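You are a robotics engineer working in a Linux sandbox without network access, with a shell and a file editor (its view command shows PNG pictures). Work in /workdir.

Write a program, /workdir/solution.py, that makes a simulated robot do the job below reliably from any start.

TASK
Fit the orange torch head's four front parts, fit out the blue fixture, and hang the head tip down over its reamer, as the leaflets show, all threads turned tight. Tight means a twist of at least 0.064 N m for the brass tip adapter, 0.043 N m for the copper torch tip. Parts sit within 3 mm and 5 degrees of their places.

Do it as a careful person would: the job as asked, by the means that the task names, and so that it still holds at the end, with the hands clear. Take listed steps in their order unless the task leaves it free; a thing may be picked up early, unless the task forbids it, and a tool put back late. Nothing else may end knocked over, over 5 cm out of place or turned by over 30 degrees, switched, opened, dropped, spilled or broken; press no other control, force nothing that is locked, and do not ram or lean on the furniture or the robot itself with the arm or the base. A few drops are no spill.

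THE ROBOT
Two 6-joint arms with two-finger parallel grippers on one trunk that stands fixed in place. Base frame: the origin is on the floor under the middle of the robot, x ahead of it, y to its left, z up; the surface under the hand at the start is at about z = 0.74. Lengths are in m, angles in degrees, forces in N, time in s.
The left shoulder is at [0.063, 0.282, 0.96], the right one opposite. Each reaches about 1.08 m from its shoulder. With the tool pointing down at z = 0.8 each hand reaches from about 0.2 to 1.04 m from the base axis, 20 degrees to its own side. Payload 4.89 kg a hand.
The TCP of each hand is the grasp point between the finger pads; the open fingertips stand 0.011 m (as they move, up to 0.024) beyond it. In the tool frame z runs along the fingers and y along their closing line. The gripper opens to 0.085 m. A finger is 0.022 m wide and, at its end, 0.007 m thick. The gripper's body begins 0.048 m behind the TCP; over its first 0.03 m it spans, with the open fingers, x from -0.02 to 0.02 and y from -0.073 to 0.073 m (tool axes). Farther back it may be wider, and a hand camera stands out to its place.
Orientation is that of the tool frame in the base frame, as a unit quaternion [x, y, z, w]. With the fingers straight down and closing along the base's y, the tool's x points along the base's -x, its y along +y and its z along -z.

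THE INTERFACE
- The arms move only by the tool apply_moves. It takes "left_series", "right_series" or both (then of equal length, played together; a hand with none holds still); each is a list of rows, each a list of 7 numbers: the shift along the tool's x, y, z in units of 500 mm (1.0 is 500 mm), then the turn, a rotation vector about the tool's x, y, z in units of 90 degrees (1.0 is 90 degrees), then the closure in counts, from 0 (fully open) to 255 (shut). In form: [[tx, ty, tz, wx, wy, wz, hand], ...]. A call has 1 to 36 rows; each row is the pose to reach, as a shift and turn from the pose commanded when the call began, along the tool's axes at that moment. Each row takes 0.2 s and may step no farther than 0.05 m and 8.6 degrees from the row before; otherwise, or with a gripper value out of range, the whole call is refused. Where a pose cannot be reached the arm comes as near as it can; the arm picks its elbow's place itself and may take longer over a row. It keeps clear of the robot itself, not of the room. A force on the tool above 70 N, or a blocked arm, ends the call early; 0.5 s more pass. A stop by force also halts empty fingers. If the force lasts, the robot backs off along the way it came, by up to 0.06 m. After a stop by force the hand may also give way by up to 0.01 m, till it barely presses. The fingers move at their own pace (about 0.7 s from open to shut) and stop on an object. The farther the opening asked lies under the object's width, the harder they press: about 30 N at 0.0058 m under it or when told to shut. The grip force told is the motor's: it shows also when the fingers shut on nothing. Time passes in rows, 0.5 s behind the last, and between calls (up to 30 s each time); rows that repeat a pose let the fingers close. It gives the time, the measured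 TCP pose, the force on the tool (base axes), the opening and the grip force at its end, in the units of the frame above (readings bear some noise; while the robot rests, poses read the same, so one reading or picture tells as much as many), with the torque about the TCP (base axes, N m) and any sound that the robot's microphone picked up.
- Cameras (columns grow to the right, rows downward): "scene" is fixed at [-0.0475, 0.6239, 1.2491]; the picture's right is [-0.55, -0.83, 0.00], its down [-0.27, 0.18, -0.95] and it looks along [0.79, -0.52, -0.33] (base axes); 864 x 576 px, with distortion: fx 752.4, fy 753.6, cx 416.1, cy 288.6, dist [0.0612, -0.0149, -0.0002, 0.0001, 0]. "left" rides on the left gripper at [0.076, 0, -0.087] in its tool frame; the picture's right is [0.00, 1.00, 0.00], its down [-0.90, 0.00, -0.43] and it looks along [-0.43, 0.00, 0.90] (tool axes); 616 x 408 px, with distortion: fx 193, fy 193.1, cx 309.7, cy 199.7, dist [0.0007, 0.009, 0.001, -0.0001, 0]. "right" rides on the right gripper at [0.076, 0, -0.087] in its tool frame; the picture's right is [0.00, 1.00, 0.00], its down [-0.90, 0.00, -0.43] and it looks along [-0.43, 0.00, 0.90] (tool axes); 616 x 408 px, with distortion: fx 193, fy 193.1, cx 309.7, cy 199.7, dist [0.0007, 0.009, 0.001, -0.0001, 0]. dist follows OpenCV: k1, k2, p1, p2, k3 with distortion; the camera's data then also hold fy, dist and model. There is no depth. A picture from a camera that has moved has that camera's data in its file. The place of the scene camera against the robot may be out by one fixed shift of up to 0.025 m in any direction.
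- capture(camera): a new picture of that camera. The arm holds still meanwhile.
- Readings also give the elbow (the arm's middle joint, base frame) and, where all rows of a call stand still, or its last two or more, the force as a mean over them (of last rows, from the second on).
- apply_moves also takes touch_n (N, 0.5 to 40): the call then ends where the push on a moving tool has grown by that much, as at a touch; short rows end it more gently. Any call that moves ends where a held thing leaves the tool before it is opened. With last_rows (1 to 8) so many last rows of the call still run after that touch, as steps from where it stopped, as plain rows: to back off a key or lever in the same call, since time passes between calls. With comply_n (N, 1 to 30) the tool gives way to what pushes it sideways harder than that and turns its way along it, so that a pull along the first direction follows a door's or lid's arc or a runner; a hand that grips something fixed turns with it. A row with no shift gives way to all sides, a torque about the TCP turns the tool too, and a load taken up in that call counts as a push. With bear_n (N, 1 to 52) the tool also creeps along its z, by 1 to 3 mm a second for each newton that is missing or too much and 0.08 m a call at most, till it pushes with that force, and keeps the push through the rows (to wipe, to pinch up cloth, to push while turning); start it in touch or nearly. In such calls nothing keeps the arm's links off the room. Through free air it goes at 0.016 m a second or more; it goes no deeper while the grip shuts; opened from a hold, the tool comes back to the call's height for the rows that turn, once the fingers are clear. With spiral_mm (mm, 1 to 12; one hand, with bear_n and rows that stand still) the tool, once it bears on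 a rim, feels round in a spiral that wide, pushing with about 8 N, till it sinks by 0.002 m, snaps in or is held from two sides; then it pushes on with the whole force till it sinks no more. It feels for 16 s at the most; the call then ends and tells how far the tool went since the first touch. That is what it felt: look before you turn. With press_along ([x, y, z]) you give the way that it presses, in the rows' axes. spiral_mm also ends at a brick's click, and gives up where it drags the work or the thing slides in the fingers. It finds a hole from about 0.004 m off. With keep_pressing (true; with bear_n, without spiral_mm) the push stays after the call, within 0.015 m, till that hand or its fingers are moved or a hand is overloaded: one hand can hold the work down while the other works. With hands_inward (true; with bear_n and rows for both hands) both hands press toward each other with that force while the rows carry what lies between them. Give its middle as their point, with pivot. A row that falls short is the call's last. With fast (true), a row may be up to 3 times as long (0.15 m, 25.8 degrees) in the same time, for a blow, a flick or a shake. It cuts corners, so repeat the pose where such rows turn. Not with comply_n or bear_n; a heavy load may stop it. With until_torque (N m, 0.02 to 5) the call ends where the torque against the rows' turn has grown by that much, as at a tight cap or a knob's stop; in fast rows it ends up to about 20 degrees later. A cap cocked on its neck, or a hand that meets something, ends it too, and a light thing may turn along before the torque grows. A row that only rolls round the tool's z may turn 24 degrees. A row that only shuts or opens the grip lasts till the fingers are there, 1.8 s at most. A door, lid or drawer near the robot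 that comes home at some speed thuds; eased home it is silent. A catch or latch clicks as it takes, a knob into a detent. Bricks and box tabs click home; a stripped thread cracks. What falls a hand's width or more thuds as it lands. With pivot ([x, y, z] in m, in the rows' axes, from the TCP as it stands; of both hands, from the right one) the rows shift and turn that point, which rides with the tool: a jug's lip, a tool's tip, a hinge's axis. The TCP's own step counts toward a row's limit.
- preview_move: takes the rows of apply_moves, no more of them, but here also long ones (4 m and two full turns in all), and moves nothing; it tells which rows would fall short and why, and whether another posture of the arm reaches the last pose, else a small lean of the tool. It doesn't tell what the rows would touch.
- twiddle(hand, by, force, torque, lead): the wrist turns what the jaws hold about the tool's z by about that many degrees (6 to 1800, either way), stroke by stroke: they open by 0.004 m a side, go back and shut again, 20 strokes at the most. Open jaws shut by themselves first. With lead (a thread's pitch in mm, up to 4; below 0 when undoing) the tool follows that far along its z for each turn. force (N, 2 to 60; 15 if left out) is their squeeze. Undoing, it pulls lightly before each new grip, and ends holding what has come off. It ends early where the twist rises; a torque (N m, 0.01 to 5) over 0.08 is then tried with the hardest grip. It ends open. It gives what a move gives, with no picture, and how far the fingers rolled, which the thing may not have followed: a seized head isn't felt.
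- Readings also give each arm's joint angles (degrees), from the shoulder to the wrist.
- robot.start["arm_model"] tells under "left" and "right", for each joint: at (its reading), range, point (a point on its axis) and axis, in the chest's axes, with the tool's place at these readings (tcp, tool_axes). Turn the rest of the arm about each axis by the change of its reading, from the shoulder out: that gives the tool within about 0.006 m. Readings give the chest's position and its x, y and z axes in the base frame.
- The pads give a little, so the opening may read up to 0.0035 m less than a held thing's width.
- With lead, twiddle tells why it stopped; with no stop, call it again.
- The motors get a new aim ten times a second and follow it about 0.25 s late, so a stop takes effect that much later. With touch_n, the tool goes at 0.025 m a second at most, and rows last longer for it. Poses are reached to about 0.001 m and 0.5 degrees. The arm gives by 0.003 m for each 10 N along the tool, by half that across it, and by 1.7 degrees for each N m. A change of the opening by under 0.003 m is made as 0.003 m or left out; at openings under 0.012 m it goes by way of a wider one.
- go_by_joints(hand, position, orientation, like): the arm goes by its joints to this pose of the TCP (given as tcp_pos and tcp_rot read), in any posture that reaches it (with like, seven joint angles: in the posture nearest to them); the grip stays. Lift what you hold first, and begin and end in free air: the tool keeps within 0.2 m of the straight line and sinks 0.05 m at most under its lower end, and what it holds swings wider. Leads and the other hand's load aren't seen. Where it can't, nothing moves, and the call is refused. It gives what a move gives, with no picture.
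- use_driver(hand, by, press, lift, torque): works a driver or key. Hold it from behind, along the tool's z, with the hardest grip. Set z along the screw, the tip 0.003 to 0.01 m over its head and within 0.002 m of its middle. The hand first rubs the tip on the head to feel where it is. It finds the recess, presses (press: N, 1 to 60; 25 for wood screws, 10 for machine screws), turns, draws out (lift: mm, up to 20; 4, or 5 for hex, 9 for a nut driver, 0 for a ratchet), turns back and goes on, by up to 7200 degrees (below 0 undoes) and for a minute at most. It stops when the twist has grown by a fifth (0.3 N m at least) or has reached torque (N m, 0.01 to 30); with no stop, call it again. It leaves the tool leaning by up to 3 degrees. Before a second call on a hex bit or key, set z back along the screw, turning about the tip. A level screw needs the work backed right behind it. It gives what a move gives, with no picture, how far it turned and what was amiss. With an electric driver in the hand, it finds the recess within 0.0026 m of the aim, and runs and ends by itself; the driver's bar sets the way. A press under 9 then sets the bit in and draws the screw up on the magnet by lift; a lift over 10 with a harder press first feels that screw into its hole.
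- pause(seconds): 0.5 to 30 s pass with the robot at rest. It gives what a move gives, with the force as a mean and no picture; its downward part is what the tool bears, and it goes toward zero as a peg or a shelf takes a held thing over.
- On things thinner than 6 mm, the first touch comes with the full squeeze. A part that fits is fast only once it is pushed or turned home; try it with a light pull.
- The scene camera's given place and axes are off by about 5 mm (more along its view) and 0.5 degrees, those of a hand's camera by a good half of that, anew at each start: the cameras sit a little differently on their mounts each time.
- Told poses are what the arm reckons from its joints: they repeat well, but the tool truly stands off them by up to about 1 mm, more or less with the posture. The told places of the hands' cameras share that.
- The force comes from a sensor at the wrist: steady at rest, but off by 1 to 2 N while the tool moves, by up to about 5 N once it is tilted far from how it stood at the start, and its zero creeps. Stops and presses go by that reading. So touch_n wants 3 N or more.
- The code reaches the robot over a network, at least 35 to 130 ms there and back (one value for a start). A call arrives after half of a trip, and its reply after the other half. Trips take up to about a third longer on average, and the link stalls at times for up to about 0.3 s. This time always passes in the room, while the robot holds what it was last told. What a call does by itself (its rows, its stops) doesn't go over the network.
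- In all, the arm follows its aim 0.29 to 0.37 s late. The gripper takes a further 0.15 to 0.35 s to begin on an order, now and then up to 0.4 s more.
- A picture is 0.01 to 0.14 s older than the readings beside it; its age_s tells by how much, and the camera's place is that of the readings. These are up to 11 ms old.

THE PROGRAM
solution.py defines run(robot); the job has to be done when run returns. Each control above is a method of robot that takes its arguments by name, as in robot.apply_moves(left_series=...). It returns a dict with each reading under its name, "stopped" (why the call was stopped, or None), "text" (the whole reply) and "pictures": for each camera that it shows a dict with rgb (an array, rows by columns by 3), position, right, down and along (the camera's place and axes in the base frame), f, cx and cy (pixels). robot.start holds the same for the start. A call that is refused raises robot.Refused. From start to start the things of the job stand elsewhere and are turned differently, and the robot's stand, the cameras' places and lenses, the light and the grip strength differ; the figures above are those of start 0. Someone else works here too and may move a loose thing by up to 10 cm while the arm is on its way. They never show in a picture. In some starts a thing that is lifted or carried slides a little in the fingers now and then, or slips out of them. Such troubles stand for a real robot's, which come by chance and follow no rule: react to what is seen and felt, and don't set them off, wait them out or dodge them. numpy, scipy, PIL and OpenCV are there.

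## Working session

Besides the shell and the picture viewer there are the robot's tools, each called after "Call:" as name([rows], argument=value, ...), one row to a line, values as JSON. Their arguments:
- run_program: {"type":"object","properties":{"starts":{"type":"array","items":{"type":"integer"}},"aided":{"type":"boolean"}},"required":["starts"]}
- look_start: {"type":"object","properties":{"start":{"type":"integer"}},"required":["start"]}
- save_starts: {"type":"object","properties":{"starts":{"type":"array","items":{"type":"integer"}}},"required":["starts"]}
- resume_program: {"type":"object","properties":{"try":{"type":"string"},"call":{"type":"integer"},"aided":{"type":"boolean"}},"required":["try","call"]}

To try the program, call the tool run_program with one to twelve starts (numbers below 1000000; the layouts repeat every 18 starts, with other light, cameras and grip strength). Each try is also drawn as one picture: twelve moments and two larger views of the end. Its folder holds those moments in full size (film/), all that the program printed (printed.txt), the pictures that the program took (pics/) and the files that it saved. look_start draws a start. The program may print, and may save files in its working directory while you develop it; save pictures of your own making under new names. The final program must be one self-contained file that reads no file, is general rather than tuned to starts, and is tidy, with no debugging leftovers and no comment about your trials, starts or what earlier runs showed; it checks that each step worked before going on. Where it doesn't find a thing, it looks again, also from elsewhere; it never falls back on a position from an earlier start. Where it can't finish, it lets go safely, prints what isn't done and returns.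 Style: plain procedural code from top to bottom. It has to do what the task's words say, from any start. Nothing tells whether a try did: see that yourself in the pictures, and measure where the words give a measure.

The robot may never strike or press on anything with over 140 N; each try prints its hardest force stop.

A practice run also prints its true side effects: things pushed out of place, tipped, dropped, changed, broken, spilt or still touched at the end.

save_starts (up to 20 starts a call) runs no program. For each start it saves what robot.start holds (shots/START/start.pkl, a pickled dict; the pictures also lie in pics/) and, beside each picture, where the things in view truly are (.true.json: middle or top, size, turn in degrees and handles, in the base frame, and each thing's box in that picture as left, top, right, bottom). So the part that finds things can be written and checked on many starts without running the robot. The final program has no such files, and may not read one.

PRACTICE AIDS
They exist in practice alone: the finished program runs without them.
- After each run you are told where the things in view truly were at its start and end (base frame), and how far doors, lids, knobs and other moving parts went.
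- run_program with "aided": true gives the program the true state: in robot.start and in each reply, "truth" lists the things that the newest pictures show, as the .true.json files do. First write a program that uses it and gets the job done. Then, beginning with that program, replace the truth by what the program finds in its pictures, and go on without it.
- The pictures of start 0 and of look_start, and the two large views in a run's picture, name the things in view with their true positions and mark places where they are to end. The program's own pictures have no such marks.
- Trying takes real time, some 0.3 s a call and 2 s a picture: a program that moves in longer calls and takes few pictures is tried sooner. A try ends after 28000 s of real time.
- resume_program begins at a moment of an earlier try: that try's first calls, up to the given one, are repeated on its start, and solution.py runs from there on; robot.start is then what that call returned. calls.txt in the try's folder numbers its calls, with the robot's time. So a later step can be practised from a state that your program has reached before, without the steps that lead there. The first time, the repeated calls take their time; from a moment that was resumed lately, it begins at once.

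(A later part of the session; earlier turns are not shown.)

```bash
cd /workdir && ls && wc -l src/*.py && cat mk.sh && cat src/a_*.py
```

```text
dev
mk.sh
pics
runs
shots
solution.py
src
start0
v
  198 src/a_base.py
  239 src/b_shapes.py
  184 src/c_see.py
  232 src/d_move.py
  271 src/e_find.py
  132 src/f_survey.py
  177 src/g_plan.py
  375 src/h_work.py
 1808 total
#!/bin/bash
# mk.sh [run call] [extra.py]
cd /workdir
if [ "$1" = final ]; then cat src/*.py > solution.py; else
cat src/*.py dev/harness.py > solution.py
if [ -n "$2" ]; then echo "RESUME=('$1',$2)" >> solution.py; else echo "RESUME=None" >> solution.py; fi
[ -n "$EXTRA" ] && cat $EXTRA >> solution.py
fi
python3 -c "exec(open('/workdir/solution.py').read().replace(\"open('log.txt','w')\",'None'))" && wc -l solution.py
import functools
import itertools
import math

import cv2
import numpy as np
from scipy import ndimage
from scipy.spatial.transform import Rotation

HANDS = ("left", "right")
MM = 0.001
EX, EY, UP = np.eye(3)
FINGERS_DOWN = np.diag([-1.0, 1.0, -1.0])
WIDEST = 0.085
TABLE = 0.74

latest = {}
arms = {}
world = {}


class Trouble(Exception):
    """A step did not work out."""


class Lost(Trouble):
    """A thing cannot be found, however long it is looked for."""


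# ---------------------------------------------------------------- poses

def unit(v):
    return v / np.maximum(np.linalg.norm(v, axis=-1, keepdims=True), 1e-12)


def turn(axis, degrees):
    return Rotation.from_rotvec(np.asarray(axis, float) * np.radians(degrees)).as_matrix()


def pose(place=(0, 0, 0), axes=np.eye(3)):
    matrix = np.eye(4)
    matrix[:3, :3] = axes
    matrix[:3, 3] = place
    return matrix


def inverse(frame):
    return pose(-frame[:3, :3].T @ frame[:3, 3], frame[:3, :3].T)


def into_base(frame, points):
    return np.asarray(points, float) @ frame[:3, :3].T + frame[:3, 3]


def into_frame(frame, points):
    return (np.asarray(points, float) - frame[:3, 3]) @ frame[:3, :3]


def shifted(frame, shift):
    return pose(frame[:3, 3] + shift, frame[:3, :3])


def nudged(frame, change):
    """The frame shifted and turned along its own axes."""
    return frame @ pose(change[:3], Rotation.from_rotvec(change[3:]).as_matrix())


def difference(start, end):
    """Shift and rotation vector from one frame to another, in the first one's axes."""
    step = inverse(start) @ end
    return np.r_[step[:3, 3], Rotation.from_matrix(step[:3, :3]).as_rotvec()]


def angle_between(a, b):
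    return np.degrees(np.arccos(np.clip(unit(a) @ unit(b), -1, 1)))


def angle_about(axis, a, b):
    """Signed angle in degrees from a to b, both square to the axis."""
    return np.degrees(np.arctan2(np.sum(np.cross(a, b) * axis, -1), np.sum(a * b, -1)))


def tilt_of(frame):
    return angle_between(frame[:3, 2], UP)


def lying(frame):
    return 30 < tilt_of(frame) < 150


def spun(frame, degrees):
    return frame @ pose(axes=turn(UP, degrees))


def wrapped(degrees, period=360.0):
    return (degrees + period / 2) % period - period / 2


def tool_axes(yaw, pitch=0.0):
    """Fingers down, turned by yaw and leaning by pitch away from the camera's side."""
    return turn(UP, yaw) @ turn(EY, -pitch) @ FINGERS_DOWN


def straight(start, end, step=0.04, degrees=7.5):
    """Poses along the straight way from start to end, without the start."""
    change = difference(start, end)
    count = int(max(1, np.ceil(np.linalg.norm(change[:3]) / step),
                    np.ceil(np.degrees(np.linalg.norm(change[3:])) / degrees)))
    return [nudged(start, change * k / count) for k in range(1, count + 1)]


# ---------------------------------------------------------------- the arms

def learn_arms(start):
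    """Take the arms' joints and the cameras' mounts from the start's readings."""
    chest = pose(start["chest position"], np.array(start["chest axes"]).T)
    real = [0, 1, 3, 4, 5, 6]
    for hand in HANDS:
        model = start["arm_model"][hand]
        points = into_base(chest, np.array(model["point"])[real])
        axes = unit(np.array(model["axis"])[real] @ chest[:3, :3].T)
        tool = chest @ pose(model["tcp"], Rotation.from_matrix(np.array(model["tool_axes"]).T).as_matrix())
        arms[hand] = {
            "at": np.array(model["at"])[real], "range": np.array(model["range"])[real],
            "points": points, "axes": axes, "tool": tool,
            "tool_length": (tool[:3, 3] - points[4]) @ tool[:3, 2],
            "offset": np.zeros(3), "correction": np.eye(4), "closure": 0, "load": None,
        }
        arms[hand]["mount"] = inverse(tool_pose(hand)) @ told_camera(start["pictures"][hand])


def told_camera(picture):
    axes = np.array([picture["right"], picture["down"], picture["along"]], float).T
    return pose(picture["position"], Rotation.from_matrix(axes).as_matrix())


def tool_pose(hand):
    return pose(latest[hand + "_tcp_pos"] + arms[hand]["offset"], Rotation.from_quat(latest[hand + "_tcp_rot"]).as_matrix())


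def other(hand):
    return HANDS[1 - HANDS.index(hand)]


def link_frames(hand, joints):
    """How each link has moved from where the arm model has it."""
    arm = arms[hand]
    turns = Rotation.from_rotvec(arm["axes"] * np.radians(joints - arm["at"])[:, None]).as_matrix()
    frames, total = [], np.eye(4)
    for point, axes in zip(arm["points"], turns):
        total = total @ pose(point - axes @ point, axes)
        frames.append(total)
    return frames


def pose_at(hand, joints):
    return link_frames(hand, joints)[-1] @ arms[hand]["tool"]


def joints_for(hand, tool):
    """Joint angles for a tool pose in the arm's starting posture, or None if it is out of reach."""
    arm = arms[hand]
    points, axes, home = arm["points"], arm["axes"], arm["tool"]
    across = axes[1]
    wrist_home = home[:3, 3] - arm["tool_length"] * home[:3, 2]
    wrist = tool[:3, 3] - arm["tool_length"] * tool[:3, 2]
    offset = across @ (wrist_home - points[0])
    flat = (wrist - points[0]) * [1, 1, 0]
    if np.linalg.norm(flat) < abs(offset) + 0.08:
        return None
    ahead = unit((wrist_home - points[0] - offset * across) * [1, 1, 0])
    first = angle_about(axes[0], offset * across + np.sqrt(flat @ flat - offset ** 2) * ahead, flat)
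    back = turn(axes[0], -first)
    wrist = points[0] + back @ (wrist - points[0])
    x, z = back @ tool[:3, 0], back @ tool[:3, 2]
    if abs(across @ z) > np.cos(np.radians(14)):
        return None
    fifth_axis = unit(np.cross(across, z)) * np.sign(np.cross(across, home[:3, 2]) @ axes[4])
    bend = angle_about(across, axes[4], fifth_axis)
    bent = turn(across, bend)
    fifth = angle_about(fifth_axis, bent @ home[:3, 2], z)
    sixth = angle_about(z * np.sign(axes[5] @ home[:3, 2]), turn(fifth_axis, fifth) @ bent @ home[:3, 0], x)
    in_plane = np.eye(3) - np.outer(across, across)
    upper, fore = in_plane @ (points[2] - points[1]), in_plane @ (points[3] - points[2])
    span = in_plane @ (wrist - bent @ (wrist_home - points[3]) - points[1])
    a, b, c = np.linalg.norm([upper, fore, span], axis=1)
    if not 0.17 < c < a + b - 0.012:
        return None
    elbow_home = angle_about(across, upper, fore)
    elbow = np.sign(elbow_home) * np.degrees(np.arccos((c * c - a * a - b * b) / (2 * a * b))) - elbow_home
    second = angle_about(across, upper + turn(across, elbow) @ fore, span)
    joints = arm["at"] + [first, second, elbow * np.sign(axes[2] @ across),
                          (bend - second - elbow) * np.sign(axes[3] @ across), fifth, sixth]
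    middle = arm["range"].mean(1)
    joints = middle + wrapped(joints - middle)
    if np.any(joints < arm["range"][:, 0] + 3) or np.any(joints > arm["range"][:, 1] - 3):
        return None
    return joints
```

```bash
cd /workdir && cat src/b_*.py src/c_*.py
```

```text
# ---------------------------------------------------------------- the fixture (mm, from the head holder's foot on the table)

PLATE = (-85, 85, -335, 50, 16)
BLOCK = (-20, 75, -227, -77, 70)
SPINDLE = (25, -120, 86.5)
STUD = (25, -197, 81.5)
RING = (47, -285, 38)
FRAME = (-43, -287, 26)
PEGS = [(-60, -90, 39), (-60, -147, 39), (-60, -204, 39)]
HOLDER = (0, 0, 27.7)
TRAY = (39, 71, 115, 215, 18)
SOCKETS = {"head": (0, 0, 16), "torch": (0, 0, 16), "tip": (55, 190, 12), "reamer": (55, 140, 4)}


def circle(middle, radius, count=24):
    """Points of a level circle and its tangents, anticlockwise; a negative radius runs clockwise."""
    angles = np.arange(count) * 2 * np.pi / count
    spokes = np.c_[np.cos(angles), np.sin(angles), np.zeros(count)]
    return np.c_[(middle + abs(radius) * spokes) * MM, np.sign(radius) * np.cross(UP, spokes)]


def segment(start, end, count):
    start, along = np.asarray(start, float), np.subtract(end, start)
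    edges = np.empty((count, 6))
    edges[:, :3] = (start + along * (np.arange(count)[:, None] + 1) / (count + 1)) * MM
    edges[:, 3:] = along / math.hypot(*along)
    return edges


def polygon(corners, count=6):
    return np.vstack([segment(a, b, count) for a, b in zip(corners, np.roll(corners, -1, 0))])


def oblong(middle, half_x, half_y):
    return middle + np.array([[1, 1, 0], [-1, 1, 0], [-1, -1, 0], [1, -1, 0]]) * [half_x, half_y, 0]


def hexagon(middle, across_flats):
    return circle(middle, across_flats / np.sqrt(3), 6)[:, :3] / MM


# All these edges have bare metal or table on their left and blue paint or shade on their right.
FIXTURE_EDGES = np.vstack([
    circle(HOLDER, 34.1), polygon(hexagon(HOLDER, 46.7)[::-1], 3), circle(SPINDLE, -6, 12), circle(SPINDLE, 18.1),
    circle(STUD, 4.9, 8), circle(RING, 23.1), circle(RING, -19.6), *[circle(peg, 8.15, 12) for peg in PEGS],
    polygon(oblong(FRAME, 23.6, 28.65)), polygon(oblong(FRAME, 20.7, 25.7)[::-1]),
    polygon(oblong((-47, 0, 16.7), 5.25, 31.2), 4), polygon(oblong((0, -142.5, 14.6), 84.5, 192.1)[::-1], 16)])


# ---------------------------------------------------------------- the parts

# Each part is a stack of sections along its own z, in mm: from, to, radius there and there,
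# colour, and number of flats (with flats, the radius is that of the circle which touches them).
SECTIONS = {
    "head": [(0, 12, 22.8, 22.8, "plain", 6), (12, 34, 27, 27, "plain", 0), (34, 50, 28, 28, "plain", 0),
             (50, 107, 26, 26, "copper", 0), (107, 118, 26, 17.6, "copper", 0), (118, 155, 12, 12, "dark", 0),
             (155, 160, 12.6, 12.6, "brass", 0), (160, 165, 12.1, 12.1, "dark", 0), (165, 171, 19, 19, "plain", 0),
             (171, 186, 10, 10, "brass", 0), (186, 194, 2.7, 2.7, "brass", 0)],
    "adapter": [(0, 32, 6, 6, "brass", 6)],
    "diffuser": [(0, 22, 10, 10, "plain", 0)],
    "tip": [(0, 7, 2.9, 2.9, "copper", 0), (7, 23, 4.9, 4.9, "copper", 6), (23, 29, 4, 2.3, "copper", 0)],
    "nozzle": [(0, 11, 13, 13, "plain", 0), (11, 46, 13.4, 13.4, "copper", 0), (46, 72, 13.4, 11.5, "copper", 0)],
    "reamer": [(0, 14, 5, 5, "plain", 0), (14, 21.7, 12.4, 12.4, "dark", 0), (21.7, 37.4, 6.6, 6.6, "plain", 0)],
    "rest": [(0, 20, 26, 26, "plain", 0), (20, 85.5, 25, 25, "open", 0), (85.5, 120, 25.9, 25.9, "plain", 0)],
    "spray cup": [(0, 14, 10.9, 10.9, "brass", 0), (14, 26, 10.9, 17, "brass", 0)],
    "flask": [(0, 70, 19, 19, "plain", 0), (70, 78, 19, 10.4, "plain", 0), (78, 93, 10.8, 10.8, "red", 0)],
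    "spatter cup": [(0, 34, 20, 20, "brass", 4)],
    "reserve": [(0, 46, 13.4, 13.4, "plain", 0), (46, 72, 13.4, 11.5, "plain", 0)],
}
SECTIONS["torch"] = SECTIONS["head"][:-2] + [(z0 + 171, z1 + 171, *rest) for z0, z1, *rest in SECTIONS["nozzle"]]
# The mouths of the bores: height and radius.
MOUTHS = {"adapter": [(0, 3), (32, 3)], "diffuser": [(0, 7.25), (22, 7.25)], "nozzle": [(0, 10.5), (72, 8.25)],
          "rest": [(0, 20), (120, 15.8)], "spray cup": [(0, 5.5), (26, 13.9)], "spatter cup": [(34, 17.5)],
          "reserve": [(0, 10.5), (72, 8.25)]}
CUP_STRETCH = 5
HEAVY = ("head", "torch")
# Heights on each part's axis at which it is easiest to tell from the table.
MARKS = {"head": (80, 137, 58, 102), "adapter": (16, 4, 28), "diffuser": (11, 2, 20), "tip": (15, 8, 23), "nozzle": (40, 14, 68),
         "reamer": (18,), "rest": (100, 10, 55), "spray cup": (13, 3, 23), "flask": (86, 8, 40), "spatter cup": (17,),
         "reserve": (36, 5, 20, 52, 67), "torch": (80, 137, 58, 102)}
LYING_TILTS = {"head": [92], "torch": [92], "reamer": [90, 110, 63], "spray cup": [77]}
HUES = {"red": 2, "copper": 36, "brass": 74}
COLOURS = ["plain", "dark", *HUES]


def length_of(kind):
    return SECTIONS[kind][-1][1] * MM


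def middle_of(kind, frame):
    return into_base(frame, UP * length_of(kind) / 2)


def corners_of(z, radius, flats):
    middle = np.array([0, 0, z])
    return hexagon(middle, 2 * radius) if flats == 6 else oblong(middle, radius, radius + CUP_STRETCH)


def rim(z, radius, flats):
    if flats:
        return polygon(corners_of(z, radius, flats), 2 + int(radius / 4))
    return circle(np.array([0, 0, z]), radius, int(10 + 1.3 * radius))


@functools.cache
def rims_of(kind):
    """The edges of a part that do not depend on where it is seen from."""
    sections, found = SECTIONS[kind], []
    for below, (z0, z1, r0, r1, colour, flats), above in zip([None] + sections, sections, sections[1:] + [None]):
        if colour != "open":
            if below is None or abs(below[3] - r0) > 0.6:
                found.append(rim(z0, r0, flats))
            if above is None or abs(above[2] - r1) > 0.6 or above[4] != colour:
                found.append(rim(z1, r1, flats))
    mouths = [rim(z, radius, 4 * (kind == "spatter cup")) for z, radius in MOUTHS.get(kind, [])]
    return np.vstack(found + mouths)


def inside(kind, points, margin=0.3):
    """Which points, given in the part's frame, lie within its outer shape."""
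    x, y, z = np.moveaxis(np.asarray(points) / MM, -1, 0)
    spread = {0: np.hypot(x, y)}
    within = np.zeros(x.shape, bool)
    for z0, z1, r0, r1, _, flats in SECTIONS[kind]:
        if flats not in spread:
            spread[flats] = (np.maximum(abs(y), 0.866 * abs(x) + 0.5 * abs(y)) if flats == 6
                             else np.maximum(abs(x), abs(y) - CUP_STRETCH))
        within |= (z > z0 + 0.05) & (z < z1 - 0.05) & (spread[flats] < r0 + (r1 - r0) * (z - z0) / (z1 - z0) - margin)
    return within


def unshaded(kind, points, eye):
    """Which points of a part its own body does not hide."""
    steps = np.array([1, 2, 4, 6, 9, 13, 18, 24, 32, 42, 55, 70, 90]) * MM
    return ~inside(kind, points[:, None] + unit(eye - points)[:, None] * steps[:, None]).any(1)


def outline(kind, eye):
    """The edges of a part that show from the eye, all in the part's frame."""
    sides = []
    ex, ey, ez = eye / MM
    for z0, z1, r0, r1, colour, flats in SECTIONS[kind]:
        count = int(1.8 * np.sqrt(z1 - z0)) - 2
        cosine = (r0 + (r1 - r0) / (z1 - z0) * (ez - z0)) / max(np.hypot(ex, ey), 1e-6)
        if flats:
            corners = corners_of(z0, r0, flats)
            facing = np.sum(np.cross(np.roll(corners, -1, 0) - corners, UP) * (eye / MM - corners), 1) > 0
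            sides += [segment(corner, corner + UP * (z1 - z0), count) for corner in corners[facing != np.roll(facing, 1)]]
        elif colour != "open" and abs(cosine) < 0.97:
            for angle in np.arctan2(ey, ex) + np.array([-1, 1]) * np.arccos(cosine):
                spoke = np.array([np.cos(angle), np.sin(angle), 0])
                sides.append(segment(r0 * spoke + z0 * UP, r1 * spoke + z1 * UP, count))
    edges = np.vstack([rims_of(kind), *sides])
    return edges[unshaded(kind, edges[:, :3], eye)]


def colour_number(colour):
    return COLOURS.index(colour) if colour in COLOURS else 0


@functools.cache
def skin_of(kind):
    """Points spread over a part's sides, and the colour at each."""
    points, colours = [], []
    for z0, z1, r0, r1, colour, flats in SECTIONS[kind]:
        rings = int(np.ceil((z1 - z0) / (4 + max(r0, r1) / 4)))
        for share in (np.arange(rings) + 0.5) / rings:
            z, radius = z0 + share * (z1 - z0), r0 + share * (r1 - r0)
            ring = polygon(corners_of(z, radius, flats), 7 - flats) if flats else circle(z * UP, radius, 10)
            points.append(ring[:, :3])
            colours += [colour_number(colour)] * len(ring)
    return np.vstack(points), np.array(colours)


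@functools.cache
def hull_of(kind):
    """Balls of no size all over the part, for keeping it clear of other things."""
    points = np.vstack([skin_of(kind)[0], rims_of(kind)[::2, :3]])
    return np.c_[points, np.zeros(len(points))]


def solids_of(kind, frame):
    solids = []
    for z0, z1, r0, r1, _, flats in SECTIONS[kind]:
        across = [r0, r0 + CUP_STRETCH] if flats == 4 else [max(r0, r1) * (1.155 if flats else 1)]
        solids.append((frame @ pose(UP * (z0 + z1) / 2 * MM), np.array(across + [(z1 - z0) / 2]) * MM))
    return solids


def box_solid(frame, x0, x1, y0, y1, top):
    return frame @ pose(np.array([x0 + x1, y0 + y1, top]) * MM / 2), np.array([x1 - x0, y1 - y0, top]) * MM / 2


def fixture_solids(frame):
    """Plate, block and tray, then what stands on them."""
    posts = [(HOLDER, 34), (SPINDLE, 19), (STUD, 5), (RING, 23)] + [(peg, 10) for peg in PEGS]
    return [box_solid(frame, *PLATE), box_solid(frame, *BLOCK), box_solid(frame, *TRAY),
            box_solid(frame, FRAME[0] - 24, FRAME[0] + 24, FRAME[1] - 29, FRAME[1] + 29, FRAME[2]),
            *[(frame @ pose(np.array([x, y, top / 2]) * MM), np.array([radius, top / 2]) * MM)
              for (x, y, top), radius in posts]]


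# ---------------------------------------------------------------- the leaflets' stands (from the middle of the foot edge)

LEANING = pose((0, 0, 0), turn(EY, -62)) @ pose((0.15, 0, 0))
LEAFLET_EDGES = polygon(into_base(LEANING, oblong((0, 0, 0), 0.15, 0.21)) / MM, 12)


def leaflet_solids(frame):
    return [(frame @ LEANING @ pose((0, 0, -0.003)), np.array([0.153, 0.214, 0.006])),
            (frame @ pose((0.15, 0, 0.1), turn(EY, -22)), np.array([0.008, 0.214, 0.11]))]


# ---------------------------------------------------------------- the steps, in the leaflets' order

# Part; its seat in the fixture's frame; from how high above the seat it has to come straight down; below
# what height it is on; how far to move aside when it lands on the rim (all mm). The torch is the finished head.
JOB = [
    ("head", (0, 0, 16), 12, 3, 1.1),
    ("adapter", (0, 0, 202), 8, 5.5, 1.1),
    ("diffuser", (0, 0, 202), 32, 6, 1.1),
    ("tip", (0, 0, 227), 7, 5.2, 1.1),
    ("nozzle", (0, 0, 187), 69, 16, 1.1),
    ("reamer", (*SPINDLE[:2], 73), 14, 3, 1.2),
    ("rest", (*SPINDLE[:2], 70), 42, 3, 2),
    ("spray cup", (*STUD[:2], 70), 12, 7, 1.1),
    ("flask", (*RING[:2], 16), 22, 3, 1.1),
    ("spatter cup", (*FRAME[:2], 16), 10, 3, 1.1),
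    *[("reserve", (*peg[:2], 16), 23, 3, 1.5) for peg in PEGS],
    ("torch", (*SPINDLE[:2], 361.5), 72, 4, 3),
]
# The twist (N m) to which the threads are turned, the finger opening for pressing the parts that click,
# and the part that shows where another one has to go.
THREADS = {"adapter": 0.11, "tip": 0.075}
PITCH = 1.0
CLICKS = {"diffuser": 0.0155, "nozzle": 0.0135, "spray cup": 0.024}
GUIDES = {"adapter": "head", "diffuser": "adapter", "tip": "adapter", "nozzle": "diffuser", "torch": "rest"}


# ---------------------------------------------------------------- pictures

SCATTER = np.vstack([np.zeros(6), np.random.default_rng(0).normal(size=(2500, 6))])


def make_view(hand, picture):
    """A hand camera's picture, freed of the lens's distortion, with a mask of what the hand itself does not hide."""
    lens = np.array([[picture["f"], 0, picture["cx"]], [0, picture.get("fy", picture["f"]), picture["cy"]], [0, 0, 1]])
    rgb = np.asarray(picture["rgb"], np.float32)
    layers = cv2.undistort(np.dstack([rgb, np.ones_like(rgb[..., 0])]), lens, np.array(picture.get("dist", [0.0] * 5)))
    view = {"hand": hand, "told": told_camera(picture), "lens": lens,
            "smooth": cv2.GaussianBlur(layers[..., :3], (0, 0), 0.65),
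            "free": ndimage.binary_erosion(layers[..., 3] > 0.99, iterations=4).astype(np.uint8)}
    view["free"][int(lens[1, 2] + 0.61 * lens[1, 1]):] = 0
    width = latest[hand + "_width"]
    balls = np.vstack([finger_balls(width), body_balls(width)])
    mount = arms[hand]["mount"] @ arms[hand]["correction"]
    depths = into_frame(mount, balls[:, :3])[:, 2]
    for pixel, depth, radius in zip(project(view, balls[:, :3], mount), depths, balls[:, 3]):
        if depth > 0.03:
            cv2.circle(view["free"], np.round(pixel).astype(int).tolist(), int(lens[0, 0] * (radius + 0.002) / depth) + 1, 0, -1)
    return view


def camera_of(view):
    arm = arms[view["hand"]]
    return shifted(view["told"], arm["offset"]) @ arm["correction"]


def project(view, points, camera=None):
    """Pixels of points in the base frame; those behind the camera land far off the picture."""
    matrix = view["lens"] @ inverse(camera_of(view) if camera is None else camera)[:3]
    rays = cv2.transform(points.reshape(1, -1, 3), matrix).reshape(points.shape) if points.size else points
    return rays[..., :2] / np.maximum(rays[..., 2:], 1e-5)


def sample(image, pixels):
    """Values of an image between its pixels; zero outside it."""
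    count = pixels.size // 2
    padded = np.zeros((count // 256 + 1, 256, 2), np.float32)
    padded.reshape(-1, 2)[:count] = pixels.reshape(-1, 2)
    values = cv2.remap(image, padded, None, cv2.INTER_LINEAR)
    return values.reshape(-1, *image.shape[2:])[:count].reshape(*pixels.shape[:-1], *image.shape[2:])


def blocked(eye, points, solids):
    """Which points are hidden from the eye behind one of the solids."""
    hidden = np.zeros(len(points), bool)
    for frame, half in solids:
        start = into_frame(frame, points)
        ray = into_frame(frame, eye) - start + 1e-9
        slabs = slice(2, 3) if len(half) == 2 else slice(0, 3)
        size = half[-1:] if len(half) == 2 else half
        ends = np.sort([(-size - start[:, slabs]) / ray[:, slabs], (size - start[:, slabs]) / ray[:, slabs]], axis=0)
        enter, leave = ends[0].max(1), ends[1].min(1)
        if len(half) == 2:
            a, b = np.sum(ray[:, :2] ** 2, 1), np.sum(ray[:, :2] * start[:, :2], 1)
            root = np.sqrt(np.maximum(b * b - a * (np.sum(start[:, :2] ** 2, 1) - half[0] ** 2), 0))
            enter, leave = np.maximum(enter, (-b - root) / a), np.minimum(leave, (-b + root) / a)
        hidden |= (np.minimum(leave, 1) - np.maximum(enter, 0)) * np.linalg.norm(ray, axis=1) > 0.002
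    return hidden


def edge_pixels(view, frame, edges):
    """Where a model's edges lie in the picture, and the directions square to them, to their right."""
    pixels = project(view, into_base(frame, edges[:, :3]))
    along = unit(project(view, into_base(frame, edges[:, :3] + 1e-4 * edges[:, 3:6])) - pixels)
    return pixels, np.c_[-along[:, 1], along[:, 0]]


def contrasts_across(view, pixels, normals, reach, darker_right=False):
    """Offsets in quarter pixels across each model edge, and the picture's contrast at each."""
    offsets = np.arange(-reach - 0.5, reach + 0.51, 0.25)
    line = pixels[:, None] + normals[:, None] * offsets[:, None]
    aside = normals[:, None, ::-1] * [1, -1]
    colours = sum(sample(view["smooth"], line + k * aside) for k in (-1, 0, 1)) / 3
    steps = ndimage.gaussian_filter1d(colours[:, :-4] - colours[:, 4:], 1.2, axis=1, mode="nearest")
    return offsets[2:-2], steps[..., 0] if darker_right else np.linalg.norm(steps, axis=2) / np.sqrt(3)


def find_edges(view, pixels, normals, reach, darker_right=False):
    """The offset in pixels to the clearest edge across each model edge, and that edge's contrast."""
    offsets, contrast = contrasts_across(view, pixels, normals, reach, darker_right)
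    peaks = (contrast[:, 1:-1] >= contrast[:, :-2]) & (contrast[:, 1:-1] > contrast[:, 2:])
    merit = peaks * np.sqrt(np.maximum(contrast[:, 1:-1], 0)) * np.exp(-0.5 * (offsets[1:-1] / reach) ** 2)
    rows, best = np.arange(len(pixels)), merit.argmax(1) + 1
    before, at, after = (contrast[rows, best + k] for k in (-1, 0, 1))
    between = np.clip(0.5 * (before - after) / np.minimum(before - 2 * at + after, -1e-6), -1, 1)
    return offsets[best] + 0.25 * between, at * (merit.max(1) > 0)


def in_the_open(view, pixels):
    return sample(view["free"], pixels) > 0


def slopes(function, count):
    """A function's value at zero and its derivatives there."""
    value = function(np.zeros(count))
    return value, np.stack([(function(step) - value) / 1e-5 for step in 1e-5 * np.eye(count)], -1)


def fit_fixture(hand, views, frame, reaches, cover=(), calibrate=True):
    """Fit the fixture's pose, and with it the camera's true seat on the hand; returns the pose and the share of edges met."""
    leeway = np.array([0.02, 0.02, 1e-5, 1e-5, 1e-5, 0.1] + ([0.003] * 3 + [0.007] * 3 if calibrate else [1e-6] * 6))
    first, share = frame, 0.0
    for reach in reaches:
        drift = np.r_[difference(first, frame), difference(np.eye(4), arms[hand]["correction"]) * calibrate]
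        normal, right = np.diag(leeway ** -2.0), -drift / leeway ** 2
        met = []
        for view in views:
            camera = camera_of(view)
            pixels, normals = edge_pixels(view, frame, FIXTURE_EDGES)
            seen = in_the_open(view, pixels) & ~blocked(camera[:3, 3], into_base(frame, FIXTURE_EDGES[:, :3]),
                                                        [box_solid(frame, *BLOCK), *cover])
            if seen.sum() < 10:
                continue
            points, normals = FIXTURE_EDGES[seen, :3], normals[seen]
            offsets, contrast = find_edges(view, pixels[seen], normals, reach, darker_right=True)
            _, slope = slopes(lambda change: np.sum(normals * project(
                view, into_base(nudged(frame, change[:6]), points), nudged(camera, change[6:])), 1), 12)
            weights = (contrast > 5) / (1 + (offsets / (0.2 * reach)) ** 2)
            normal += slope.T @ (slope * weights[:, None])
            right += slope.T @ (offsets * weights)
            met.extend((contrast > 5) & (abs(offsets) < 0.8))
        change = np.linalg.solve(normal, right)
        frame = nudged(frame, change[:6])
        arms[hand]["correction"] = nudged(arms[hand]["correction"], change[6:])
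        share = np.mean(met) if met else 0.0
    return frame, share


def visible_outline(view, kind, frame, cover):
    """The part's edges that this view shows."""
    eye = camera_of(view)[:3, 3]
    edges = outline(kind, into_frame(frame, eye))
    points = into_base(frame, edges[:, :3])
    return edges[in_the_open(view, project(view, points)) & ~blocked(eye, points, cover)]


def votes_for(view, pixels, normals, offsets):
    """How much edge the picture shows for each row of offsets across the model's edges."""
    reach = min(np.ceil(np.percentile(abs(offsets[:200]), 99)) + 1, 30)
    _, contrast = contrasts_across(view, pixels, normals, reach)
    crest = (contrast / (ndimage.maximum_filter1d(contrast, 13, axis=1) + 0.1)) ** 3 * contrast / (contrast + 5)
    columns = np.clip(np.round(4 * (offsets + reach)), 0, contrast.shape[1] - 1).astype(int)
    return crest[np.arange(len(pixels)), columns].sum(1)


def fit_part(views, kind, frame, leeway, cover=(), pivot=None):
    """Move a part's model onto its edges in the views.

    Leeway tells how far it may be off along (m) and about (rad) the pivot's axes, by default those
    of the base at the part's middle. Returns the pose and the share of edges met.
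    """
    if pivot is None:
        pivot = pose(middle_of(kind, frame))
    seat, change, share = inverse(pivot) @ frame, np.zeros(6), 0.0
    stiffness = np.maximum(leeway, 1e-6) ** -2.0
    for scatter, reach in ((1, 0), (0.3, 0), (0, 2), (0, 1.5), (0, 1.5)):
        guesses = scatter * SCATTER * leeway
        votes = -0.5 * (change + guesses) ** 2 @ stiffness
        normal, right, met = np.diag(stiffness), -stiffness * change, []
        probes = [nudged(pivot, change + step) @ seat for step in 1e-5 * np.eye(6)]
        for view in views:
            edges = visible_outline(view, kind, frame, cover)
            if len(edges) < 6:
                continue
            pixels, normals = edge_pixels(view, frame, edges)
            moved = project(view, np.array([into_base(probe, edges[:, :3]) for probe in probes]))
            slope = np.sum((moved - pixels) * normals, 2).T / 1e-5
            if scatter:
                votes += votes_for(view, pixels, normals, guesses @ slope.T)
                continue
            offsets, contrast = find_edges(view, pixels, normals, reach)
            weights = contrast ** 2 / (contrast ** 2 + 64) / (1 + (offsets / (0.3 * reach)) ** 2)
            normal += slope.T @ (slope * weights[:, None])
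            right += slope.T @ (offsets * weights)
            met.extend(contrast ** 2 / (contrast ** 2 + 9) / (1 + (offsets / 0.7) ** 4))
        change = change + (guesses[votes.argmax()] if scatter else np.linalg.solve(normal, right))
        frame = nudged(pivot, change) @ seat
        share = np.mean(met) if met else 0.0
    return frame, share
```

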